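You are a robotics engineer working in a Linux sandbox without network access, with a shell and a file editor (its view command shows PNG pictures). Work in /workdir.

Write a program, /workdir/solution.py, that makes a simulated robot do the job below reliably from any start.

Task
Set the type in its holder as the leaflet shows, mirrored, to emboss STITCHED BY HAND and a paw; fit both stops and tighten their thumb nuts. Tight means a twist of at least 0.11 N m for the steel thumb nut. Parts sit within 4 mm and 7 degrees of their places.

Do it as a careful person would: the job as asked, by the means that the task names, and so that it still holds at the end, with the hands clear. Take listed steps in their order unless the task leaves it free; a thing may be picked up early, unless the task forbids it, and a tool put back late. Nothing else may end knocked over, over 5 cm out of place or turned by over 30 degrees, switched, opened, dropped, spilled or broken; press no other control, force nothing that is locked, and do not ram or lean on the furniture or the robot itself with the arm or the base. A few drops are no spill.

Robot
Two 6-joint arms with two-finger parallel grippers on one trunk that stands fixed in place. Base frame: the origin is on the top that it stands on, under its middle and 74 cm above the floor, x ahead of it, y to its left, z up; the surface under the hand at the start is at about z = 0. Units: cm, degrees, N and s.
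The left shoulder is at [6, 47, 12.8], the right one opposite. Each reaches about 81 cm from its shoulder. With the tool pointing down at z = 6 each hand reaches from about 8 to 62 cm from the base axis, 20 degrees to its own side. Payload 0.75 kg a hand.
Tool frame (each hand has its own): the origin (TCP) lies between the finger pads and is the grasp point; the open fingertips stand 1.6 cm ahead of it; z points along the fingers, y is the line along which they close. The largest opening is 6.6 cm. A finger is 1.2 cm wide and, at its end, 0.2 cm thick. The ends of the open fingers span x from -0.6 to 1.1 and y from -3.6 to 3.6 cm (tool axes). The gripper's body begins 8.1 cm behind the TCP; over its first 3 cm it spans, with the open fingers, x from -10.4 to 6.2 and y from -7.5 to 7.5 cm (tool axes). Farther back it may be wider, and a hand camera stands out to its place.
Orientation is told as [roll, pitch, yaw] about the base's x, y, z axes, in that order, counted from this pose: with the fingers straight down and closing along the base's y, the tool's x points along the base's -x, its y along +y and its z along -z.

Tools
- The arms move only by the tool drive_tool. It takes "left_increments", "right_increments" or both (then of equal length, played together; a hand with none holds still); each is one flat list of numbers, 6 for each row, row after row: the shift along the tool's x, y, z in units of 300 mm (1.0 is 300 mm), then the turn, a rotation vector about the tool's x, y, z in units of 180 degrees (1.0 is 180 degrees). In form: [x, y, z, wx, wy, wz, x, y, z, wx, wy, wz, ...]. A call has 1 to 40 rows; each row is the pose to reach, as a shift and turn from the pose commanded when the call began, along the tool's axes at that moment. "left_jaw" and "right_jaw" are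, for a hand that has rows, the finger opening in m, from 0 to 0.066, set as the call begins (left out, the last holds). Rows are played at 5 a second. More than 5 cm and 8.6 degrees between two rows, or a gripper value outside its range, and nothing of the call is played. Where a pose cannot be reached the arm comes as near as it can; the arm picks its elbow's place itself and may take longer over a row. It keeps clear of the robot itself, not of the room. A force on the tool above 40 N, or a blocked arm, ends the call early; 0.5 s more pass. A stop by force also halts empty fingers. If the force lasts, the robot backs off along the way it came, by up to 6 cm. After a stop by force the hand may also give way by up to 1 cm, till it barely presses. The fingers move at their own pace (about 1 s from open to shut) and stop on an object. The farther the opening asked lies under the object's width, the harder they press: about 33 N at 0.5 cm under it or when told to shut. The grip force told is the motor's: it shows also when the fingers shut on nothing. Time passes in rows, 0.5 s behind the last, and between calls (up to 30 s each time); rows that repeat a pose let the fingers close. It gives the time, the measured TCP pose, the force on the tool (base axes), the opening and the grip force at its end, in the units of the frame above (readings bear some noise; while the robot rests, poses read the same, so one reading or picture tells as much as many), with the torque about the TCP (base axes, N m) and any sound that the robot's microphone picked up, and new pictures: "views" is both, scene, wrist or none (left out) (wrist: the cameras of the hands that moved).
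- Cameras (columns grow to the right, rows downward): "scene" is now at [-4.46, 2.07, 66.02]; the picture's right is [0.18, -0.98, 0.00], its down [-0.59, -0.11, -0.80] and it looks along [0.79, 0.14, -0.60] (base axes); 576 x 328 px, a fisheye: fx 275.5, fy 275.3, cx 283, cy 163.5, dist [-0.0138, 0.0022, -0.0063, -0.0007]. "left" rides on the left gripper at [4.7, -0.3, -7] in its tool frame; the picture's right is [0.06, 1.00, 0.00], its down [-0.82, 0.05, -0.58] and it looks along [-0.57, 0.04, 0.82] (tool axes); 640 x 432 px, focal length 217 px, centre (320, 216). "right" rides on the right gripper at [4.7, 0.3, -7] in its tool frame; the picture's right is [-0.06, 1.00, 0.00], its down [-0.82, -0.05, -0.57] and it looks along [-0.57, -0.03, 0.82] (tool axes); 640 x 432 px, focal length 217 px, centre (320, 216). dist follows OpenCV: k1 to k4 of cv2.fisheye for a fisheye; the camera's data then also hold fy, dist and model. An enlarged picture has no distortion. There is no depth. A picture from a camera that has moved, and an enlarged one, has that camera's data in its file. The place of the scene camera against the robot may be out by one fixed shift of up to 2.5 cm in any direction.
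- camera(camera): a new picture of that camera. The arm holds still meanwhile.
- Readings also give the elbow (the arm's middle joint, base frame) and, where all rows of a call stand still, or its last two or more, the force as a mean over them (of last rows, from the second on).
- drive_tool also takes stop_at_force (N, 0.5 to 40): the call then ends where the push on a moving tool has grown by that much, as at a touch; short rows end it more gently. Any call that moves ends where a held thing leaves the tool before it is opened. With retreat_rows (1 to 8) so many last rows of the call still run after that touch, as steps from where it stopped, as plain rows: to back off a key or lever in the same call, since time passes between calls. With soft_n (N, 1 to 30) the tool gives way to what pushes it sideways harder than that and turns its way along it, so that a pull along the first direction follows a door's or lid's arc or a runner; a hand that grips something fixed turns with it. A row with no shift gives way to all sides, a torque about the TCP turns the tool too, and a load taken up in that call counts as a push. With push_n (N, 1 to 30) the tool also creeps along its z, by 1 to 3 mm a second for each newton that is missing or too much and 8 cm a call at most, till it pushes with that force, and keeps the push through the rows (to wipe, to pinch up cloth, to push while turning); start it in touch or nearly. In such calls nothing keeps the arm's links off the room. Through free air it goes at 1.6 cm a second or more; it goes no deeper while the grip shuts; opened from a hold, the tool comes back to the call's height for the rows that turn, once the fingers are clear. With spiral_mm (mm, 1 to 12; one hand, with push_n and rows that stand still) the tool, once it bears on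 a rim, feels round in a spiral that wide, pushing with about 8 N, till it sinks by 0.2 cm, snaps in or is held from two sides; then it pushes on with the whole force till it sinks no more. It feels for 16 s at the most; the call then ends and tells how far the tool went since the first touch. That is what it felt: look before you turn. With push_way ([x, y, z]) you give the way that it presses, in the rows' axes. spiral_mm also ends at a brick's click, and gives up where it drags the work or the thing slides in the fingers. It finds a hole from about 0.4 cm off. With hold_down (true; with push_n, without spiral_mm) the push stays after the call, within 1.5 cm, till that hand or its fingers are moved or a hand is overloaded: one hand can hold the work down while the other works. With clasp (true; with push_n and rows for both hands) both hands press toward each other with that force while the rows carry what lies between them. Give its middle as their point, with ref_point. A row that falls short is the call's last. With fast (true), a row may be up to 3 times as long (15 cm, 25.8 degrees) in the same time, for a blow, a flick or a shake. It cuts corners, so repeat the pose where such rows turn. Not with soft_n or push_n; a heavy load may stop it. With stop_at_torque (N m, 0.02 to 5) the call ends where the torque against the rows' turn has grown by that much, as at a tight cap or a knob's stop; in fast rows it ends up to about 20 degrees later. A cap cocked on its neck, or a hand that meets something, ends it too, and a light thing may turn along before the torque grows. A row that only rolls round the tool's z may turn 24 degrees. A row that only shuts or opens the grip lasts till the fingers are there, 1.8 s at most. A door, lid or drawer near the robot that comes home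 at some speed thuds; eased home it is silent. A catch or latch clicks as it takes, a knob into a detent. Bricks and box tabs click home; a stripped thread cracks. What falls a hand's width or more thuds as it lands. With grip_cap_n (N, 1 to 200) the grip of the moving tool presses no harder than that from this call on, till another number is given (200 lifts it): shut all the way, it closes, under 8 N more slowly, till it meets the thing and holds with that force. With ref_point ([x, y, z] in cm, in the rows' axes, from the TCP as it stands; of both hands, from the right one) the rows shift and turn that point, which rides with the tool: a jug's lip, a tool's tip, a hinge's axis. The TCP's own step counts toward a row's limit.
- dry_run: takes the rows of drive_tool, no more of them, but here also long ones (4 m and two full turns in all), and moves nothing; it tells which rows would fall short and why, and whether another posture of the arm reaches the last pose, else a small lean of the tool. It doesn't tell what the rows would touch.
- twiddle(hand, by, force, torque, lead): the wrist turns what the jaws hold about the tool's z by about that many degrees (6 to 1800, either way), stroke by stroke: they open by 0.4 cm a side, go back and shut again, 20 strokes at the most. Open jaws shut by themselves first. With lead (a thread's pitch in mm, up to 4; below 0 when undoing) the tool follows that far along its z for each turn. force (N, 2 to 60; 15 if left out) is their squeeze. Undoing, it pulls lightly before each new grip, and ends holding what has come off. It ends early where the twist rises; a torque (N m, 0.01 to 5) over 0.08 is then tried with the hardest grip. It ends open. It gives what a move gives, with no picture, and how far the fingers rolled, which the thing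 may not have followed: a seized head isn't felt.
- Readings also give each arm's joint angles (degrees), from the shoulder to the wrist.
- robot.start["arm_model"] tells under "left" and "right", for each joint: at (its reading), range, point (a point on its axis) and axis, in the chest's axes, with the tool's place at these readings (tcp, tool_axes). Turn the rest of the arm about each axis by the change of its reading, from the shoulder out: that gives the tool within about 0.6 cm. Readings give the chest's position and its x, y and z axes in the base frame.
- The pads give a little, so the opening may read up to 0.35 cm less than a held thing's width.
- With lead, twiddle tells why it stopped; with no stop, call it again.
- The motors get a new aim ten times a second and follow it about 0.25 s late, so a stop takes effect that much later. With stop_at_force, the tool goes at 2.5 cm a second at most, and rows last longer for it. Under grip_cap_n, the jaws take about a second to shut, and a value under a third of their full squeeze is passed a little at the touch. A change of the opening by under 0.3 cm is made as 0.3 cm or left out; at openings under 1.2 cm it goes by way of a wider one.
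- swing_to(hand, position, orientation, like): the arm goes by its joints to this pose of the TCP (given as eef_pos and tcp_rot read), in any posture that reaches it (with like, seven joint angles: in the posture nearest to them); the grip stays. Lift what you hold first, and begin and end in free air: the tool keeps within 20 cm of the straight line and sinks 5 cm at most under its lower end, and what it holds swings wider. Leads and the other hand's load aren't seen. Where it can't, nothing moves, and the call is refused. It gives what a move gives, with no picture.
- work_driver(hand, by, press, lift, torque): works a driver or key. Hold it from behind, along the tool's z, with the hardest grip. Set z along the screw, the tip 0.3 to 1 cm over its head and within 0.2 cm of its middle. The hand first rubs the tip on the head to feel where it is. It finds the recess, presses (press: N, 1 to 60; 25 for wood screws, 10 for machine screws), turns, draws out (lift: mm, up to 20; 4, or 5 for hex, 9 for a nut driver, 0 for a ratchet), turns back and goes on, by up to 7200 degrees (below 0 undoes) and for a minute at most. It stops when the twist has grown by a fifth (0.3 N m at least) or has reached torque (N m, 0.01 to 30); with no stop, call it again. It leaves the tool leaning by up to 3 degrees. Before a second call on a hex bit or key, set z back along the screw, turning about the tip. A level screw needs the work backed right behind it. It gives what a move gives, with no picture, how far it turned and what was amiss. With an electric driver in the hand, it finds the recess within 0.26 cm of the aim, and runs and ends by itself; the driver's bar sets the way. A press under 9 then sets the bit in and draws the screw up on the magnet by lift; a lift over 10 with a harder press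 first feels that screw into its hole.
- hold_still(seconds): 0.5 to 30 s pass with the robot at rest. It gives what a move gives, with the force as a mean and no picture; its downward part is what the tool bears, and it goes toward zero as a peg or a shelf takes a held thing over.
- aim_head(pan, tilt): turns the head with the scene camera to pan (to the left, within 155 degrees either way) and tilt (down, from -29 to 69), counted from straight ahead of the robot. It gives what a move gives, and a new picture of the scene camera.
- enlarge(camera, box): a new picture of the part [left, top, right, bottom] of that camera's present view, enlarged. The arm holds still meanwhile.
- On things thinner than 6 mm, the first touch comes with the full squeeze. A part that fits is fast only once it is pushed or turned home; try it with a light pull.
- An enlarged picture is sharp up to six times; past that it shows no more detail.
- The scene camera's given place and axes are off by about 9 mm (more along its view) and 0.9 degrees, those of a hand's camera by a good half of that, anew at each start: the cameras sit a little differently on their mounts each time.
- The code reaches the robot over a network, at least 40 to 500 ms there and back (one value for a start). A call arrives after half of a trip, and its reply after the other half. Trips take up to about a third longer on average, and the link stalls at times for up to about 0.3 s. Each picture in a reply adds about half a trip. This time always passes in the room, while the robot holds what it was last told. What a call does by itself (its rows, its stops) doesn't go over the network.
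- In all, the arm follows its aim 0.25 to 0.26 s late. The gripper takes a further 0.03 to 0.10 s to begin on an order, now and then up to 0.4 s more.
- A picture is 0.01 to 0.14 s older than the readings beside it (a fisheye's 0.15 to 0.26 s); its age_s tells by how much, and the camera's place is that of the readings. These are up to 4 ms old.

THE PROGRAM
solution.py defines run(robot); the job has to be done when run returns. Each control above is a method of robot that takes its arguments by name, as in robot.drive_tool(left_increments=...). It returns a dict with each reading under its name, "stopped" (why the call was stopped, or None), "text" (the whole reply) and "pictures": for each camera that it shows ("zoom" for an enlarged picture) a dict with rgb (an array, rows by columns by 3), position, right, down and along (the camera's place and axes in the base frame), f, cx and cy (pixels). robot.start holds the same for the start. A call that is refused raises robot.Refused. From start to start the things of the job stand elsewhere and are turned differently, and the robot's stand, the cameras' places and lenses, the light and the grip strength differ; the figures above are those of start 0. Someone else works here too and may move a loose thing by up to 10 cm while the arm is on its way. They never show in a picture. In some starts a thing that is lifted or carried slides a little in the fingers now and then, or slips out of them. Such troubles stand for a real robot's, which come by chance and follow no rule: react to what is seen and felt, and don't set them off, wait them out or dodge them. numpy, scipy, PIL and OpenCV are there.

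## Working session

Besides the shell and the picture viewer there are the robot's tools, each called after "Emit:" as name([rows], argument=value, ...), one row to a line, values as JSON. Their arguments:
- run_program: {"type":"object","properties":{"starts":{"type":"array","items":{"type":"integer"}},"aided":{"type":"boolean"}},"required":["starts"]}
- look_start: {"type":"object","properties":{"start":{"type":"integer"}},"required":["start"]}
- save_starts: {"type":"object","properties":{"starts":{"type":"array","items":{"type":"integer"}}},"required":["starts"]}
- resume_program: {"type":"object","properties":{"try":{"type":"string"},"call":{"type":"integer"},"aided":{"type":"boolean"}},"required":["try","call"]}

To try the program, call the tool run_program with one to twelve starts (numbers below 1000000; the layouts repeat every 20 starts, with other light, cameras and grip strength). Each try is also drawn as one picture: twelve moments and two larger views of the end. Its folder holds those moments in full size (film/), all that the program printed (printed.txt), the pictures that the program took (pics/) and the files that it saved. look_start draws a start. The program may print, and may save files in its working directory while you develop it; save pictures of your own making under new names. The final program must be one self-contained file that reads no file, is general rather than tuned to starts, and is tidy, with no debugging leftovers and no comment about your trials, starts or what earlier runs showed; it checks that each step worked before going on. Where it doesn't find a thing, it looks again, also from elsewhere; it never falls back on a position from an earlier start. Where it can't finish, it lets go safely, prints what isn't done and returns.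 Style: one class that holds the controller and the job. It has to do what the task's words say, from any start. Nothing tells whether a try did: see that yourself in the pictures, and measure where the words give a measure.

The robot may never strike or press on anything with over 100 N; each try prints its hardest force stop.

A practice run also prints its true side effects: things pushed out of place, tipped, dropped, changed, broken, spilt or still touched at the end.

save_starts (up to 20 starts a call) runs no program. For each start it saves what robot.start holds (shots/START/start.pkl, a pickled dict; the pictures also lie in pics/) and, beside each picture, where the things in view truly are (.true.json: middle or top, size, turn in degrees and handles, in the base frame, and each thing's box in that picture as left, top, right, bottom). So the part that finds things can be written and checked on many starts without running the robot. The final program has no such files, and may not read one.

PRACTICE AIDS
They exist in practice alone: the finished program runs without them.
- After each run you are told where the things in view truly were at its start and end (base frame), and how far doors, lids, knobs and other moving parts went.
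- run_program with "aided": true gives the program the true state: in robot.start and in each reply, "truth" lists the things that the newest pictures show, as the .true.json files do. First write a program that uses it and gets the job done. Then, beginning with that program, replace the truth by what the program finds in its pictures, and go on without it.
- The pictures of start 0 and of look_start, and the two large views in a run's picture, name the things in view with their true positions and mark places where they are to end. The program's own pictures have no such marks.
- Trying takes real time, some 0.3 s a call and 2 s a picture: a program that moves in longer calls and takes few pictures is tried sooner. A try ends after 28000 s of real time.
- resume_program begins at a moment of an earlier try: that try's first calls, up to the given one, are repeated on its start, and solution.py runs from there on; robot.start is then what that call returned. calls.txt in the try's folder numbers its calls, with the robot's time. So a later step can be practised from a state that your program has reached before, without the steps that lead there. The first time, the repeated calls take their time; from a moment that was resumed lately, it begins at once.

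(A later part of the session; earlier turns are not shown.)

View /workdir/tmp/a.png

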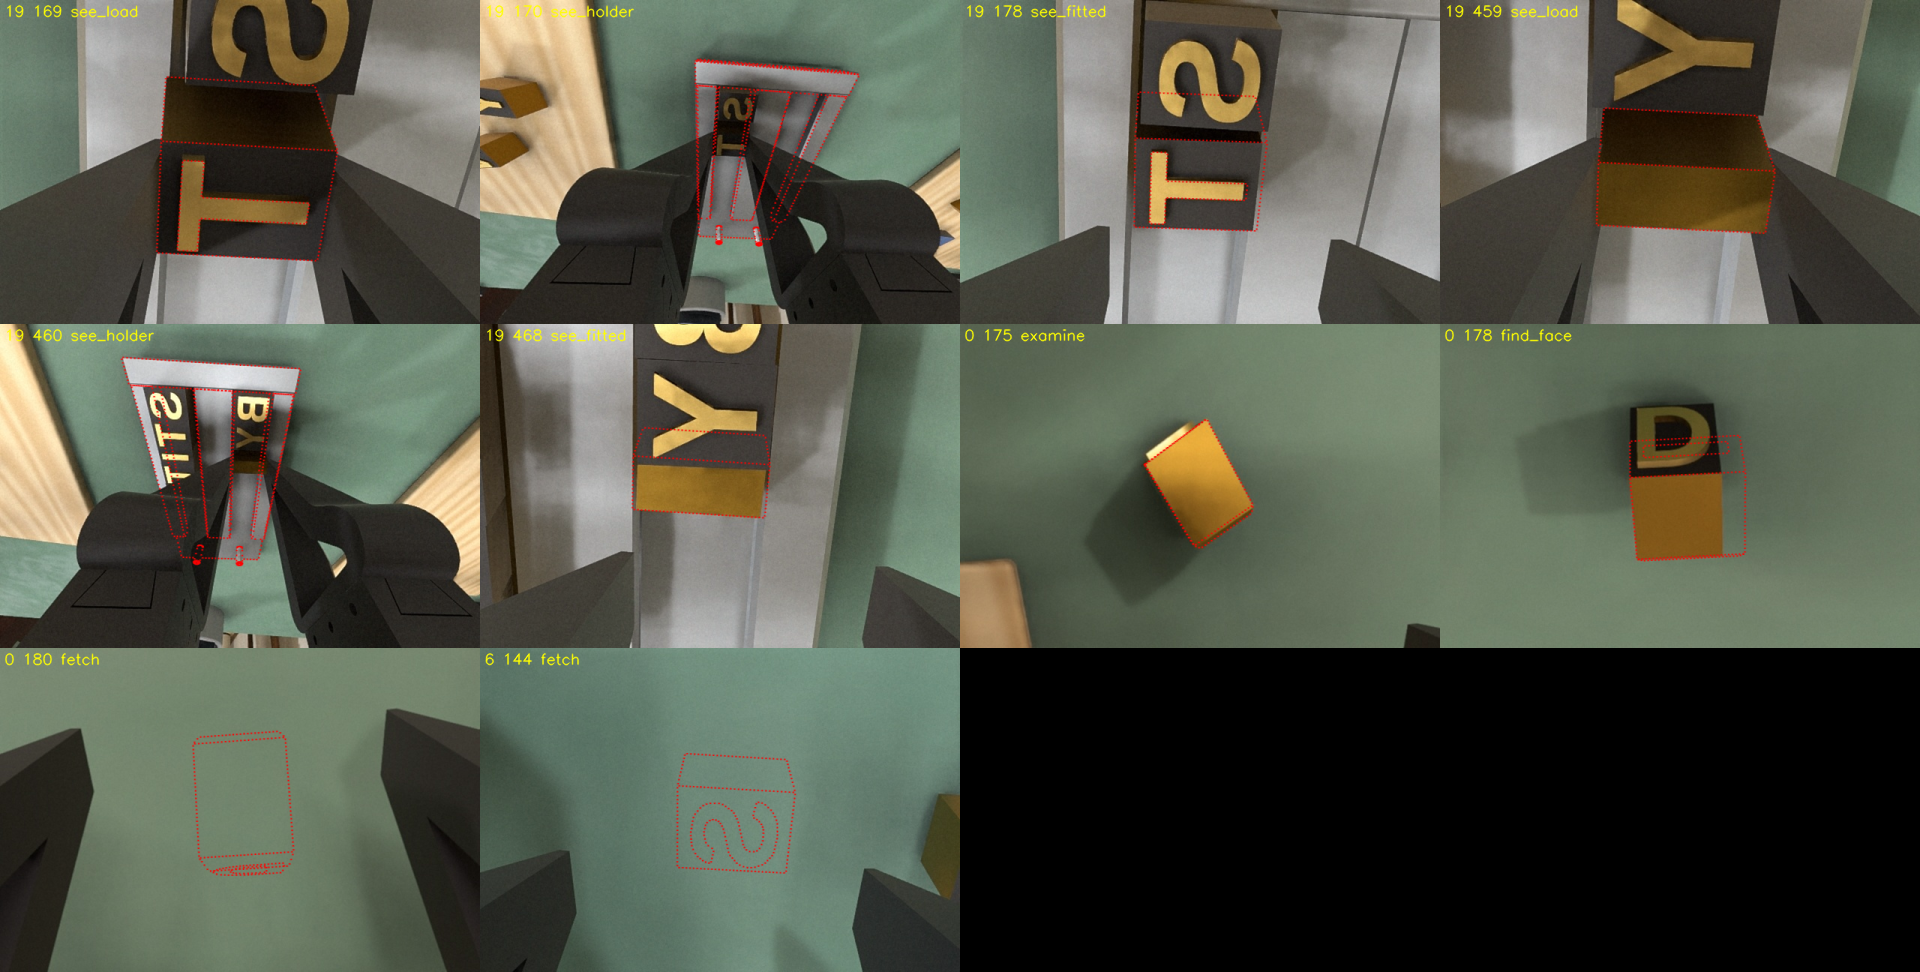

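```bash
cd /workdir; wc -l src/*.py; cat src/_head.py src/a_geom.py src/b_models.py
```

```text
   14 src/_head.py
  254 src/a_geom.py
   65 src/b2_see.py
  166 src/b3_know.py
   62 src/b4_hold.py
  107 src/b_models.py
  243 src/c_arm.py
   81 src/d_calibrate.py
   86 src/e_survey.py
  101 src/f_plan.py
  260 src/g_handle.py
   81 src/h_job.py
   18 src/x_spots.py
   65 src/x_survey.py
 1603 total
"""Set STITCHED / BY HAND and a paw in the type holder, fit both stops and tighten their nuts.

Lengths are in cm and angles in degrees. A pose is a 4 x 4 matrix. A part's own frame has its
origin on its foot and z up; set in the holder, its x points to the end wall and y up the letters.
"""
from functools import lru_cache
from itertools import product
from types import SimpleNamespace as Record

import cv2
import numpy as np
from scipy.optimize import least_squares
from scipy.spatial import ConvexHull
from scipy.spatial.transform import Rotation


# ---------------------------------------------------------------- rigid motions

def pose(rot=None, at=(0, 0, 0)):
    m = np.eye(4)
    if rot is not None:
        m[:3, :3] = rot
    m[:3, 3] = at
    return m


def shift(x=0., y=0., z=0.):
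    return pose(at=(x, y, z))


def twist(v):
    """The pose given by a shift and a rotation vector in radians."""
    return pose(cv2.Rodrigues(np.array(v[3:], float))[0], v[:3])


def untwist(m):
    return np.r_[m[:3, 3], Rotation.from_matrix(m[:3, :3]).as_rotvec()]


def turn(axis, degrees):
    return twist(np.eye(6)[3 + 'xyz'.index(axis)] * np.radians(degrees))


def inverse(m):
    return pose(m[:3, :3].T, -m[:3, :3].T @ m[:3, 3])


def carry(m, points):
    return np.asarray(points) @ m[:3, :3].T + m[:3, 3]


def heading(m):
    return np.degrees(np.arctan2(m[1, 0] - m[0, 1], m[0, 0] + m[1, 1]))


def level(m, height=0.):
    """The pose that stands upright at this height, with the same place and heading."""
    return shift(*m[:2, 3], height) @ turn('z', heading(m))


def lean(m):
    return np.degrees(np.arccos(np.clip(m[2, 2], -1, 1)))


def spread(xy, z, tilt, yaw, where=np.eye(4)):
    """Covariance of a pose in its own axes, from deviations in the bench's axes."""
    axes = np.kron(np.eye(2), where[:3, :3])
    return axes.T @ np.diag(np.r_[xy, xy, z, np.radians([tilt, tilt, yaw])] ** 2) @ axes


def box(xs, ys, zs):
    return [(x, y, z) for x in xs for y in ys for z in zs]


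def ring(x, y, z, radius, count=24):
    angles = np.arange(count) * 2 * np.pi / count
    return [(x + radius * np.cos(a), y + radius * np.sin(a), z) for a in angles]


DOWN = turn('y', 180)


# ---------------------------------------------------------------- edge models

def model(bodies, outlines=()):
    """Convex bodies, and closed lines on level faces, as short edges with their two faces."""
    edges, hulls = [], []
    for body in bodies:
        hull = ConvexHull(body)
        planes = hull.equations
        hulls.append(np.unique(planes.round(6), axis=0))
        for i, (triangle, others) in enumerate(zip(hull.simplices, hull.neighbors)):
            for k, j in enumerate(others):
                if j > i and planes[i, :3] @ planes[j, :3] < .9999:
                    sharp = planes[i, :3] @ planes[j, :3] < .87
                    edges.append((*hull.points[np.delete(triangle, k)], planes[[i, j]], sharp))
    for line, up in outlines:
        line = np.array(line, float)
        faces = np.array([[0, 0, up, -up * line[0, 2]]] * 2)
        edges += [(a, b, faces, True) for a, b in zip(line, np.roll(line, -1, 0))]
    pieces = []
    for a, b, faces, sharp in edges:
        n = int(np.ceil(np.linalg.norm(b - a) / .8))
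        pieces += [(a + (b - a) * k / n, (b - a) / n, faces, sharp) for k in range(n)]
    start, run, faces, sharp = map(np.array, zip(*pieces))
    corners = np.vstack(bodies)
    return Record(start=start, run=run, faces=faces, sharp=sharp, hulls=hulls, bodies=bodies, corners=corners,
                  middle=(corners.min(0) + corners.max(0)) / 2, size=np.ptp(corners, axis=0))


def project(view, points):
    """Pixels of points given in the camera's frame."""
    return points[..., :2] / points[..., 2:] * view.f + view.centre


def hidden(points, eye, hulls):
    """Which points have one of the convex bodies between them and the eye."""
    covered = np.zeros(len(points), bool)
    for planes in hulls:
        near = points @ planes[:, :3].T + planes[:, 3] + .004
        far = planes[:, :3] @ eye + planes[:, 3] + .004
        cut = near / np.where(near == far, 1e-9, near - far)
        enter = np.where((near > 0) & (far <= 0), cut, 0).max(1)
        leave = np.where((near <= 0) & (far > 0), cut, 1).min(1)
        covered |= (enter < leave) & ~((near > 0) & (far > 0)).any(1)
    return covered


def visible_edges(view, shape, where, covers=(), step=10):
    """Points along the edges in sight: place in the model, pixel, direction, length in pixels."""
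    seen = inverse(view.camera) @ where
    eye = inverse(seen)[:3, 3]
    front = shape.faces[..., :3] @ eye + shape.faces[..., 3] > 0
    ends = carry(seen, [shape.start, shape.start + shape.run])
    use = (front.any(1) != front.all(1)) | (front.all(1) & shape.sharp)
    use &= ends[..., 2].min(0) > 1.5
    a, b = project(view, ends[:, use])
    length = np.linalg.norm(b - a, axis=1) + 1e-9
    count = np.clip(np.round(length / step), 1, 30).astype(int)
    edge = np.repeat(np.arange(len(count)), count)
    part = (np.arange(len(edge)) - (np.cumsum(count) - count)[edge] + .5) / count[edge]
    points = shape.start[use][edge] + part[:, None] * shape.run[use][edge]
    pixels = project(view, carry(seen, points))
    keep = ((pixels > 3) & (pixels < np.array(view.rgb.shape[1::-1]) - 3)).all(1)
    keep[keep] = ~hidden(points[keep], eye, shape.hulls)
    for other, place in covers:
        into = inverse(place) @ where
        keep[keep] = ~hidden(carry(into, points[keep]), carry(into, eye), other.hulls)
    edge = edge[keep]
    return points[keep], pixels[keep], ((b - a) / length[:, None])[edge], (length / count)[edge]


def edge_peaks(view, pixels, along, length, reach, blur):
    """The five strongest steps in colour across each edge point: offsets and strengths."""
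    if blur not in view.blurred:
        view.blurred[blur] = cv2.GaussianBlur(np.log(view.rgb + np.float32(25)), (0, 0), blur)
    across = along[:, ::-1] * [-1, 1]
    grid = (pixels[:, None, None] - .5
            + np.arange(-reach - 1, reach + 2)[:, None, None] * across[:, None, None]
            + np.linspace(-.35, .35, 3)[:, None] * (along * length[:, None])[:, None, None])
    grid = grid.reshape(len(pixels), -1, 2).astype(np.float32)
    tone = cv2.remap(view.blurred[blur], grid, None, cv2.INTER_LINEAR, None, cv2.BORDER_REPLICATE)
    tone = tone.reshape(len(pixels), -1, 3, 3).mean(2)
    slope = (tone[:, 2:] - tone[:, :-2]) / 2
    slope = np.sqrt(slope.mean(2) ** 2 + 3 * slope.var(2)) * blur
    a, b, c = slope[:, :-2], slope[:, 1:-1], slope[:, 2:]
    peak = np.where((b > a) & (b >= c), b, 0)
    best = np.argsort(-peak, 1)[:, :5]
    a, b, c, peak = (np.take_along_axis(v, best, 1) for v in (a, b, c, peak))
    offset = best + 1 - reach + np.clip((a - c) / (2 * (a - 2 * b + c) - 1e-9), -.5, .5)
    return offset, peak ** 2 / (peak ** 2 + .02 ** 2), across


def fit(view, shape, guess, prior, covers=(), reach=.4, tries=24):
    """Lay a model's edges on those of a picture, searching `reach` cm round the guess."""
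    stiffness = np.linalg.inv(prior)
    where, found = guess, Record(pose=guess, cover=0., support=0., cov=prior, count=0)
    random, widest = np.random.default_rng(0), None
    for stage in range(3):
        points, pixels, along, length = visible_edges(view, shape, where, covers)
        if len(points) < 8:
            break
        seen = inverse(view.camera) @ where
        local = carry(seen, points)
        widest = widest or np.clip(reach * view.f / np.median(local[:, 2]), 5, 70)
        window = int(widest * (4 / widest) ** (stage / 2) + .5)
        sharpness = max(1., window / 7)
        offset, strength, across = edge_peaks(
            view, pixels, along, length, window, max(1, int(sharpness / 2)))
        pull = np.c_[across, -(across * local[:, :2]).sum(1) / local[:, 2]]
        pull = (pull * view.f / local[:, 2:]) @ seen[:3, :3]
        pull = np.c_[pull, np.cross(points, pull)]
        share = np.minimum(length / 10, 1) / 3
        moved = untwist(inverse(guess) @ where)
        scatter = np.linalg.inv(stiffness + pull.T @ pull / len(pull) / (window / 2.5) ** 2)
        moves = random.normal(size=(tries // (1 + 2 * stage) + 1, 6)) @ np.linalg.cholesky(scatter).T
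        moves[0] = 0
        outer = (pull[:, :, None] * pull[:, None]).reshape(-1, 36)
        for sigma in [*np.geomspace(max(window / 3, sharpness), sharpness, 7), sharpness]:
            miss = offset - (moves @ pull.T)[..., None]
            match = strength * np.exp(-miss ** 2 / (2 * sigma ** 2))
            total = match.sum(2)
            weight = share * total / (total + .3) / sigma ** 2
            normal = (weight @ outer).reshape(-1, 6, 6) + stiffness
            drive = (weight * (match * miss).sum(2) / (total + 1e-9)) @ pull
            moves += np.linalg.solve(normal, (drive - (moves + moved) @ stiffness)[..., None])[..., 0]
        match = match.max(2)
        strain = (((moves + moved) @ stiffness) * (moves + moved)).sum(1)
        k = np.argmax(np.log1p(match / .3) @ share - strain / 2)
        where = where @ twist(moves[k])
        found = Record(pose=where, cover=match[k] @ share / share.sum(), support=match[k] @ share,
                       cov=np.linalg.inv(normal[k]), count=len(points))
    return found


def search(view, shape, guesses, prior, covers=(), reach=.4, tries=24):
    """The best of the fits from several guesses."""
    return max((fit(view, shape, guess, prior, covers, reach, tries) for guess in guesses),
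               key=lambda found: found.cover)


def rectify(view, plane, half, scale):
    """The picture as it falls on a pose's x-y plane, `half` cm each way, `scale` pixels a cm."""
    seen = inverse(view.camera) @ plane
    size = np.round(2 * scale * np.array(half)).astype(int)
    lens = np.array([[view.f, 0, view.centre[0] - .5], [0, view.f, view.centre[1] - .5], [0, 0, 1]])
    grid = np.array([[1, 0, (1 - size[0]) / 2], [0, 1, (1 - size[1]) / 2], [0, 0, scale]])
    fine = int(np.clip(view.f / seen[2, 3] / scale + .5, 1, 5))
    finer = np.array([[1, 0, (1 - fine) / 2], [0, 1, (1 - fine) / 2], [0, 0, fine]])
    flat = cv2.warpPerspective(view.rgb, lens @ seen[:3, [0, 1, 3]] @ grid @ finer,
                               tuple(size * fine), flags=cv2.INTER_LINEAR | cv2.WARP_INVERSE_MAP)
    return cv2.resize(flat, tuple(size), interpolation=cv2.INTER_AREA)


def on_plane(view, pixels, height):
    """Where the rays through these pixels meet a level plane."""
    pixels = np.atleast_2d(pixels)
    rays = np.c_[(pixels - view.centre) / view.f, np.ones(len(pixels))] @ view.camera[:3, :3].T
    eye = view.camera[:3, 3]
    return eye + rays * (height - eye[2]) / np.minimum(rays[:, 2:], -1e-3)


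def depth(shape, where, points):
    """How far the nearest of the points lies outside a model; below zero it is inside."""
    local = carry(inverse(where), points)
    return min((local @ planes[:, :3].T + planes[:, 3]).max(1).min() for planes in shape.hulls)


def separation(a, where_a, b, where_b):
    """How far two models are apart at least; below zero they may overlap."""
    def beyond(corners, planes):
        return (corners @ planes[:, :3].T + planes[:, 3]).min(0).max()

    into = inverse(where_b) @ where_a
    mine = [(carry(into, body), planes) for body, planes in zip(a.bodies, a.hulls)]
    theirs = [(carry(inverse(into), body), planes) for body, planes in zip(b.bodies, b.hulls)]
    return min(max(beyond(one[0], other[1]), beyond(other[0], one[1])) for one, other in product(mine, theirs))


def distance(a, b):
    """The distance between two points as seen from above."""
    return np.hypot(a[0] - b[0], a[1] - b[1])


def around(things, point, reach):
    """Those of the things, each a model with its pose, that may come within reach of a point."""
    return [(shape, where) for shape, where in things
            if distance(carry(where, shape.middle), point) < reach + np.linalg.norm(shape.size) / 2]


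# ---------------------------------------------------------------- the things of the job

ROWS = ((2.2, ('S', 'T', 'I', 'T', 'C', 'H', 'E', 'D')),
        (-2.2, ('B', 'Y', 'space', 'H', 'A', 'N', 'D', 'paw')))
WIDTHS = dict(S=1.5, T=1.5, I=1.0, C=1.6, H=1.6, E=1.4, D=1.6, B=1.4, Y=1.5, A=1.6, N=1.6,
              paw=1.6, space=.8)
# The mirrored letters as they stand on the type, in tenths of a mm; a bar parts two outlines.
LETTERS = dict(
    S='-33,-72 -53,-57 -61,-38 -61,-24 -56,-10 -37,7 6,18 17,23 24,30 25,41 17,50 -1,53 -21,48 '
      '-30,34 -57,39 -54,51 -43,65 -28,73 -3,76 30,71 47,58 53,47 54,25 41,4 26,-5 -21,-18 '
      '-29,-25 -31,-34 -27,-45 -12,-51 9,-51 19,-48 28,-40 33,-30 60,-35 58,-47 45,-63 27,-73 0,-76',
    T='-14,-75 -14,51 -60,51 -60,75 60,75 60,51 14,51 14,-75',
    I='-16,-75 -16,75 16,75 16,-75',
    C='-23,-73 -49,-58 -64,-33 -40,-23 -31,-39 -18,-48 -3,-51 18,-45 29,-33 36,-12 36,11 31,31 '
      '20,45 -3,52 -22,47 -38,28 -63,35 -52,56 -36,69 -16,75 10,75 36,66 52,51 60,37 65,15 '
      '65,-14 57,-41 37,-64 13,-74',
    H='-65,-75 -65,75 -33,75 -33,15 33,15 33,75 65,75 65,-75 33,-75 33,-11 -33,-11 -33,-75',
    E='-55,-75 -55,-51 27,-51 27,-12 -45,-12 -45,12 27,12 27,50 -51,50 -51,75 55,75 55,-75',
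    D='-36,-63 -56,-40 -64,-16 -64,19 -52,47 -34,64 -15,72 2,75 65,75 65,-75 -5,-75 | '
      '-5,-49 10,-51 34,-51 34,50 5,50 -10,46 -25,34 -34,5 -31,-21 -21,-39',
    B='-37,-68 -50,-55 -56,-36 -54,-18 -42,-2 -28,4 -39,12 -46,22 -48,46 -34,68 -15,75 55,75 '
      '55,-75 -13,-75 | -19,23 -4,15 29,15 29,52 -3,52 -19,45 -22,33 | '
      '-25,-44 -7,-51 29,-51 29,-8 -2,-8 -20,-12 -29,-27',
    Y='-14,-75 -14,-14 -60,75 -31,75 0,13 31,75 60,75 14,-14 14,-75',
    A='-65,-75 -17,75 17,75 65,-75 37,-75 24,-37 -24,-37 -37,-75 | 18,-12 0,49 -18,-12',
    N='-65,-75 -65,75 -37,75 -37,-38 28,75 65,75 65,-75 37,-75 37,38 -28,-75')
PAW = ((0, -.3, .39), (-.2, .5, .17), (.2, .5, .17), (-.51, .15, .16), (.51, .15, .16))
GLYPHS, PLAIN = [*LETTERS, 'paw'], (1.0, 1.4, 1.5, 1.6)
SHOULDER, FACE, SPACE_TOP, STOP_TOP, NUT_TOP = 2.15, 2.3, 1.9, .95, 1.12
BED, RAIL_TOP, WALL, STUD, STUD_TOP = .8, 1.6, 8.14, -7.19, 2.7
BOARD_TOP = .8
TIP = 1.6


def slug(width, height):
    """The body of a piece of type, with its bevelled foot."""
    x = width / 2
    return box((-x, x), (-1, 1), (.15, height)) + box((.1 - x, x - .1), (-.9, .9), (0,))


def glyph(kind):
    if kind == 'paw':
        return [np.array(ring(x, y, FACE, radius, 12)) for x, y, radius in PAW]
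    return [np.array([[*map(int, point.split(',')), 100 * FACE] for point in line.split()]) / 100
            for line in LETTERS[kind].split('|')]


def part_models():
    shapes = {kind: model([slug(WIDTHS[kind], SHOULDER)], [(line, 1) for line in glyph(kind)])
              for kind in GLYPHS}
    shapes.update({width: model([slug(width, SHOULDER)]) for width in PLAIN})
    shapes['space'] = model([slug(WIDTHS['space'], SPACE_TOP)])
    side = [(-.99, .52), (-.93, .74), (-.77, .9), (-.55, .96), (3.31, .96), (3.38, .89)]
    shapes['stop'] = model([[(x, k * y, z) for x, y in side for k in (-1, 1) for z in (0, STOP_TOP)]],
                           [(ring(0, 0, z, .345, 16), up) for z, up in ((0, -1), (STOP_TOP, 1))])
    profile = ((0, .94), (.07, 1.01), (NUT_TOP - .07, 1.01), (NUT_TOP, .94))
    shapes['nut'] = model([[point for z, radius in profile for point in ring(0, 0, z, radius)]],
                          [(ring(0, 0, z, .435), up) for z, up in ((0, -1), (NUT_TOP, 1))])
    return shapes


def holder_model():
    length, width = 9.33, 4.58
    bodies = [box((-length, length), (-width, width), (0, BED)),
              box((WALL, length), (-width, width), (BED, RAIL_TOP))]
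    for a, b in ((-width, -3.24), (-1.16, 1.16), (3.24, width)):
        bodies.append(box((-4.5, WALL), (a, b), (BED, RAIL_TOP - .2))
                      + box((-4.5, WALL), (a + .11, b - .11), (RAIL_TOP,)))
    for y, _ in ROWS:
        bodies.append(ring(STUD, y, BED, .3, 16) + ring(STUD, y, STUD_TOP - .09, .3, 16)
                      + ring(STUD, y, STUD_TOP, .21, 16))
    return model(bodies)


def finger_section(gap, rise, side):
    """The corners of a finger's cross-section, `rise` above its tip, in the tool's frame."""
    return box((-.25 - .363 * rise, .75 + .187 * rise),
               (side * (gap / 2 + .1 * rise), side * (gap / 2 + .157 + .468 * rise)), (TIP - rise,))


def finger_model(gap):
    """Both fingers; only the edges near their tips are straight enough to be fitted."""
    shape = model([finger_section(gap, 0, side) + finger_section(gap, 7, side) for side in (-1, 1)])
    tips = shape.start[:, 2] + shape.run[:, 2] / 2 > TIP - 3
    shape.start, shape.run, shape.faces = shape.start[tips], shape.run[tips], shape.faces[tips]
    shape.sharp = np.zeros(tips.sum(), bool)
    return shape


@lru_cache
def gripper_model(gap):
    """The fingers, and with a margin round them their rail, the camera and its counterpart."""
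    return model([finger_section(gap, 0, side) + finger_section(gap, 7, side) for side in (-1, 1)]
                 + [box((-3.5, 3.5), (-8.2, 8.2), (-7.4, -20)), box((0, 6.5), (-3, 3), (-6.6, -12)),
                    box((-10.8, 0), (-3.2, 3.2), (-9.6, -14))])


PARTS = part_models()
HOLDER = holder_model()
BOARD = model([box((-13.5, 13.5), (-12.5, 12.5), (0, BOARD_TOP))])
LEAFLET = model([box((0, 18), (-21.3, 21.3), (0,)) + box((17,), (-21.3, 21.3), (33,))])
TRUNK = model([ring(0, 0, 0, 6, 12) + ring(0, 0, 60, 6, 12)]
              + [box((-8, 14), (y - 9, y + 9), (0, 20)) for y in (-47, 47)])
MAT_HUES = (-.19, -.17)
BENCH, BENCH_HALF, CHART_SCALE = np.array([35., 0.]), np.array([25., 56.]), 5
```

```bash
cd /workdir; cat src/b2_see.py src/b3_know.py
```

```text
# ---------------------------------------------------------------- colours

def hues(rgb, cast=0.):
    """Red and blue against green, as logarithms, less the camera's colour cast."""
    tone = np.log(cv2.GaussianBlur(rgb, (0, 0), .8) + np.float32(5))
    return np.moveaxis(tone[..., ::2] - tone[..., 1:2] - np.float32(cast), 2, 0)


def colour_cast(rgb):
    """What a camera adds to the hues, judged by the green mat."""
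    red, blue = hues(rgb)[:, rgb.max(2) > 60]
    mat = (red < np.percentile(red, 10) + .1) & (blue < .1)
    return np.median([red[mat], blue[mat]], axis=1) - MAT_HUES


def chart(views, height, judge):
    """A map of the bench at a height: the mean over the pictures of a verdict on the hues."""
    total = count = 0
    for view in views:
        flat = rectify(view, shift(*BENCH, height), BENCH_HALF, CHART_SCALE)
        seen = cv2.erode((flat.max(2) > 60).astype(np.uint8), np.ones((3, 3)))
        total, count = total + seen * judge(*hues(flat, view.cast)), count + seen
    return (total / np.maximum(count, 1)).astype(np.float32)


def best_rectangle(evidence, size, yaws):
    """The level pose of the rectangle that gathers the most evidence on a chart."""
    reach = int(np.hypot(*size) / 2 * CHART_SCALE) + 1
    y, x = np.mgrid[-reach:reach + 1, -reach:reach + 1] / CHART_SCALE
    options = []
    for yaw in yaws:
        c, s = np.cos(np.radians(yaw)), np.sin(np.radians(yaw))
        inside = np.minimum(size[0] / 2 - abs(c * x + s * y), size[1] / 2 - abs(c * y - s * x))
        kernel = np.clip(inside * CHART_SCALE + .5, 0, 1)
        _, score, _, at = cv2.minMaxLoc(cv2.filter2D(evidence, -1, kernel, borderType=0))
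        options.append((score, yaw, at))
    _, yaw, at = max(options)
    return shift(*(np.add(at, .5) / CHART_SCALE + BENCH - BENCH_HALF)) @ turn('z', yaw)


def outline(view, corners):
    """The convex outline that these points have in a picture."""
    local = carry(inverse(view.camera), corners)
    local[:, 2] = np.maximum(local[:, 2], 1)
    return cv2.convexHull(project(view, local).astype(np.float32))[:, 0]


def blank(mask, view, corners, margin):
    """Clear a mask where a convex thing shows, and `margin` pixels round it."""
    line = [np.round(outline(view, corners) - .5).astype(np.int32)]
    cv2.fillPoly(mask, line, 0)
    cv2.polylines(mask, line, True, 0, 2 * int(margin) + 1)


def metal(view):
    """Which pixels are neither mat nor wood."""
    red, blue = hues(view.rgb, view.cast)
    light = cv2.GaussianBlur(view.rgb, (0, 0), .8)
    mat = (red < -.1) & (blue > -.45) & (blue < .03)
    wood = (red > .06) & (blue > -.55) & (blue < -.15)
    wood &= light[..., 0] > .45 * np.percentile(light[..., 0], 90)
    glare = (light[..., 0] > 247) & (light[..., 2] < 250) & (blue > -.55)
    return (~(mat | wood | glare)).astype(np.uint8)


# ---------------------------------------------------------------- telling the parts apart

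def stencil(kind, yaw):
    """A piece of type from above, a pixel a mm: its bright letter, and the face round it."""
    x = WIDTHS[kind] / 2 - .05
    layers = []
    for lines in (glyph(kind), [[(x, .95, 0), (-x, .95, 0), (-x, -.95, 0), (x, -.95, 0)]]):
        fine = np.zeros((108, 108), np.float32)
        lines = [np.round(carry(turn('z', yaw), line)[:, :2] * 640 + 856).astype(np.int32) for line in lines]
        cv2.fillPoly(fine, lines, 1, shift=4)
        layers.append(cv2.resize(fine, (27, 27), interpolation=cv2.INTER_AREA))
    ink, face = cv2.GaussianBlur(layers[0], (0, 0), .7).ravel(), (layers[1] > .6).ravel()
    ink = face * (ink - ink[face].mean())
    return ink / np.linalg.norm(ink), face / face.sum()


STENCIL_KEYS = [(kind, yaw) for kind in GLYPHS for yaw in range(0, 360, 6)]
STENCILS = np.float32([stencil(*key) for key in STENCIL_KEYS]).transpose(1, 2, 0)


def letter_guesses(view, plane):
    """The likeliest letters whose face lies near a pose: likeness, kind and pose."""
    flat = cv2.GaussianBlur(rectify(view, plane, (2.55, 2.55), 10)[..., 0].astype(np.float32), (0, 0), .6)
    patches = np.lib.stride_tricks.sliding_window_view(flat, (27, 27)).reshape(-1, 27 * 27)
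    ink, face = STENCILS
    variance = patches ** 2 @ face - (patches @ face) ** 2
    likeness = patches @ ink / np.sqrt((np.maximum(variance, 0) + 25) * (face > 0).sum(0))
    best = likeness.max(0).reshape(len(GLYPHS), -1)
    guesses = []
    for k in np.argsort(-best.max(1))[:3]:
        key = k * best.shape[1] + best[k].argmax()
        kind, yaw = STENCIL_KEYS[key]
        row, column = divmod(likeness[:, key].argmax(), 25)
        place = shift((column - 12) / 10, (row - 12) / 10, -FACE)
        guesses.append((best[k].max(), kind, plane @ place @ turn('z', yaw)))
    return guesses


def attitudes(kind):
    """Ways in which a part may lie, as rotations; in groups, the first leaning, the others resting."""
    abouts = {'stop': range(0, 360, 45), 'nut': [0]}.get(kind, (0, 45, 90))
    angles = range(15, 91, 15) if kind in ('stop', 'nut') else range(60 if kind in PLAIN else 15, 181, 15)
    tips = [(about, angle) for about in abouts for angle in angles if angle < 180 or about == 0]
    tips += [(0, 0)] * (kind not in PLAIN)
    resting = [[(about, angle)] for about, angle in tips if about % 90 == 0 and angle % 90 == 0]
    leaning = [tip for tip in tips if [tip] not in resting]
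    return [np.array([(turn('z', yaw) @ turn('x', angle) @ turn('z', about))[:3, :3]
                      for about, angle in group for yaw in range(0, 360, 8)]) for group in [leaning] + resting]


ATTITUDES = {kind: attitudes(kind) for kind in PARTS if kind not in GLYPHS}


def blob(mask, pixel, size):
    """The patch of a mask that lies nearest to a pixel, rid of lines thinner than `size`."""
    disc = cv2.getStructuringElement(cv2.MORPH_ELLIPSE, (int(size) | 1,) * 2)
    mask = cv2.morphologyEx(mask.astype(np.uint8), cv2.MORPH_OPEN, disc)
    lines = cv2.findContours(mask, cv2.RETR_EXTERNAL, cv2.CHAIN_APPROX_NONE)[0]
    lines = [line for line in lines if cv2.contourArea(line) > 4 * size ** 2]
    nearness = [cv2.pointPolygonTest(line, tuple(map(float, pixel)), True) for line in lines]
    return lines[np.argmax(nearness)][:, 0] + .5 if lines and max(nearness) > -3 * size else None


def outline_guesses(view, line, kind, ground):
    """Poses in which a part would have this outline: misfit, kind, pose and whether it rests."""
    shape, eye = PARTS[kind], view.camera[:3, 3]
    middle = on_plane(view, line.mean(0), ground + .9)[0] - eye
    rays = on_plane(view, line, ground) - eye
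    rim = rays * (middle @ middle / (rays @ middle))[:, None] - middle
    across = np.array(ring(0, 0, 0, 1))[:, :2] @ np.linalg.svd(middle[None])[2][1:]
    guesses = []
    for group, turns in enumerate(ATTITUDES[kind]):
        corners = (shape.corners - shape.middle) @ turns.transpose(0, 2, 1)
        miss = (rim @ across.T).max(0) - (corners @ across.T).max(1)
        slide = miss @ across * 2 / len(across)
        misfit = np.sqrt(((miss - slide @ across.T) ** 2).mean(1))
        for _ in range(30 if kind == 'nut' else 4 if group else 6):
            k = misfit.argmin()
            if np.isfinite(misfit[k]):
                way = middle + slide[k]
                place = eye + way * (ground * (group > 0) - corners[k, :, 2].min() - eye[2]) / way[2]
                guesses.append((misfit[k], kind, pose(turns[k], place - turns[k] @ shape.middle), group > 0))
            alike = abs(turns[:, :, 2] @ turns[k, :, 2]) if kind == 'nut' else (turns * turns[k]).sum((1, 2)) / 3
            misfit[alike > .93] = np.inf
    return guesses


def overlap(view, line, corners):
    """How well a thing's outline and a patch's agree, from 0 to 1."""
    a, b = cv2.convexHull(line.astype(np.float32)), outline(view, corners)
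    both = cv2.intersectConvexConvex(a, b)[0]
    return both / (cv2.contourArea(a) + cv2.contourArea(b) - both)


def letter_options(view, point, covers):
    """The letters that may stand at a point, upright or leaning, with their scores."""
    for likeness, kind, guess in letter_guesses(view, shift(*point) @ shift(z=FACE / 2)):
        for yaw in () if likeness < .6 else (0, 180) if kind in 'SH' else (0,):
            start = guess @ turn('z', yaw)
            tipped = [start @ shift(z=FACE) @ turn(axis, angle) @ shift(z=-FACE)
                      for axis in 'xy' for angle in (-20, 20)]
            for rests, starts in ((True, [start]), (False, tipped)):
                found = search(view, PARTS[kind], starts, spread(.3, .5, 1 if rests else 12, 5), covers, .3)
                yield Record(kind=kind, pose=found.pose, rests=rests,
                             score=found.cover + .12 * rests + likeness - .8)


def plain_options(view, point, ground, covers):
    """The parts that show no letter and may lie at a point, by the colour there, with their scores."""
    pixel = project(view, carry(inverse(view.camera), point))
    size = .35 * view.f / np.linalg.norm(point - view.camera[:3, 3])
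    red, blue = hues(cv2.GaussianBlur(view.rgb, (0, 0), 1.2), view.cast)
    brass = blue < np.where(red < .03, -.35, -.49)
    steel = (abs(red) < .1) & (blue > -.2) & (view.rgb[..., 1] > .55 * np.median(view.rgb[..., 1]))
    if blob(blue > .15, pixel, size) is not None:
        kinds, mask, weight = ['stop'], metal(view), 1
    elif blob(blue < -.7, pixel, size) is not None:
        kinds, mask, weight = ['space', *PLAIN], brass, 2.5
    elif blob(steel, pixel, size) is not None:
        kinds, mask, weight = ['nut'], metal(view), .5
    else:
        return
    mask = mask.astype(np.uint8)
    for shape, where in covers:
        for body in shape.bodies:
            blank(mask, view, carry(where, body), size / 4)
    line = blob(mask, pixel, size)
    guesses = [] if line is None else [g for kind in kinds for g in outline_guesses(view, line, kind, ground)]
    for _, kind, guess, rests in sorted(guesses, key=lambda g: g[0] - .05 * g[3])[:40]:
        found = fit(view, PARTS[kind], guess, spread(.3, .4, 1 if rests else 12, 6, guess), covers, .4)
        agreement = overlap(view, line, carry(found.pose, PARTS[kind].corners))
        yield Record(kind=kind, pose=found.pose, rests=rests, cover=found.cover, agreement=agreement,
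                     score=found.cover + .12 * rests + weight * (agreement - .9) + .25 * (kind == 'nut'))


def recognise(view, point, ground, covers=()):
    """The part that a close-up shows at a point, with its pose and a score; None if there is none."""
    point = on_plane(view, project(view, carry(inverse(view.camera), point)), ground + 1)[0]
    options = list(letter_options(view, point, covers))
    if max([option.score for option in options], default=0) < .8:
        options += plain_options(view, point, ground, covers)
    view.options = options
    return max(options, key=lambda option: option.score, default=None)


def read_side(view, guess, covers):
    """The letter on a lying piece of type that is taken to be in this pose; None if it shows none."""
    options = []
    for likeness, kind, start in letter_guesses(view, guess @ shift(z=FACE)):
        if likeness > .5:
            found = fit(view, PARTS[kind], start, spread(.3, .3, 4, 6, start), covers, .4)
            options.append(Record(kind=kind, pose=found.pose, rests=True, score=found.cover + likeness - .6))
    view.options = options
    return max((option for option in options if option.score > .7), key=lambda option: option.score, default=None)


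def spun(kind, axis, angle):
    """A turn of a part about its middle."""
    middle = shift(*PARTS[kind].middle)
    return middle @ turn(axis, angle) @ inverse(middle)


def centre(part):
    return carry(part.pose, PARTS[part.kind].middle)
```

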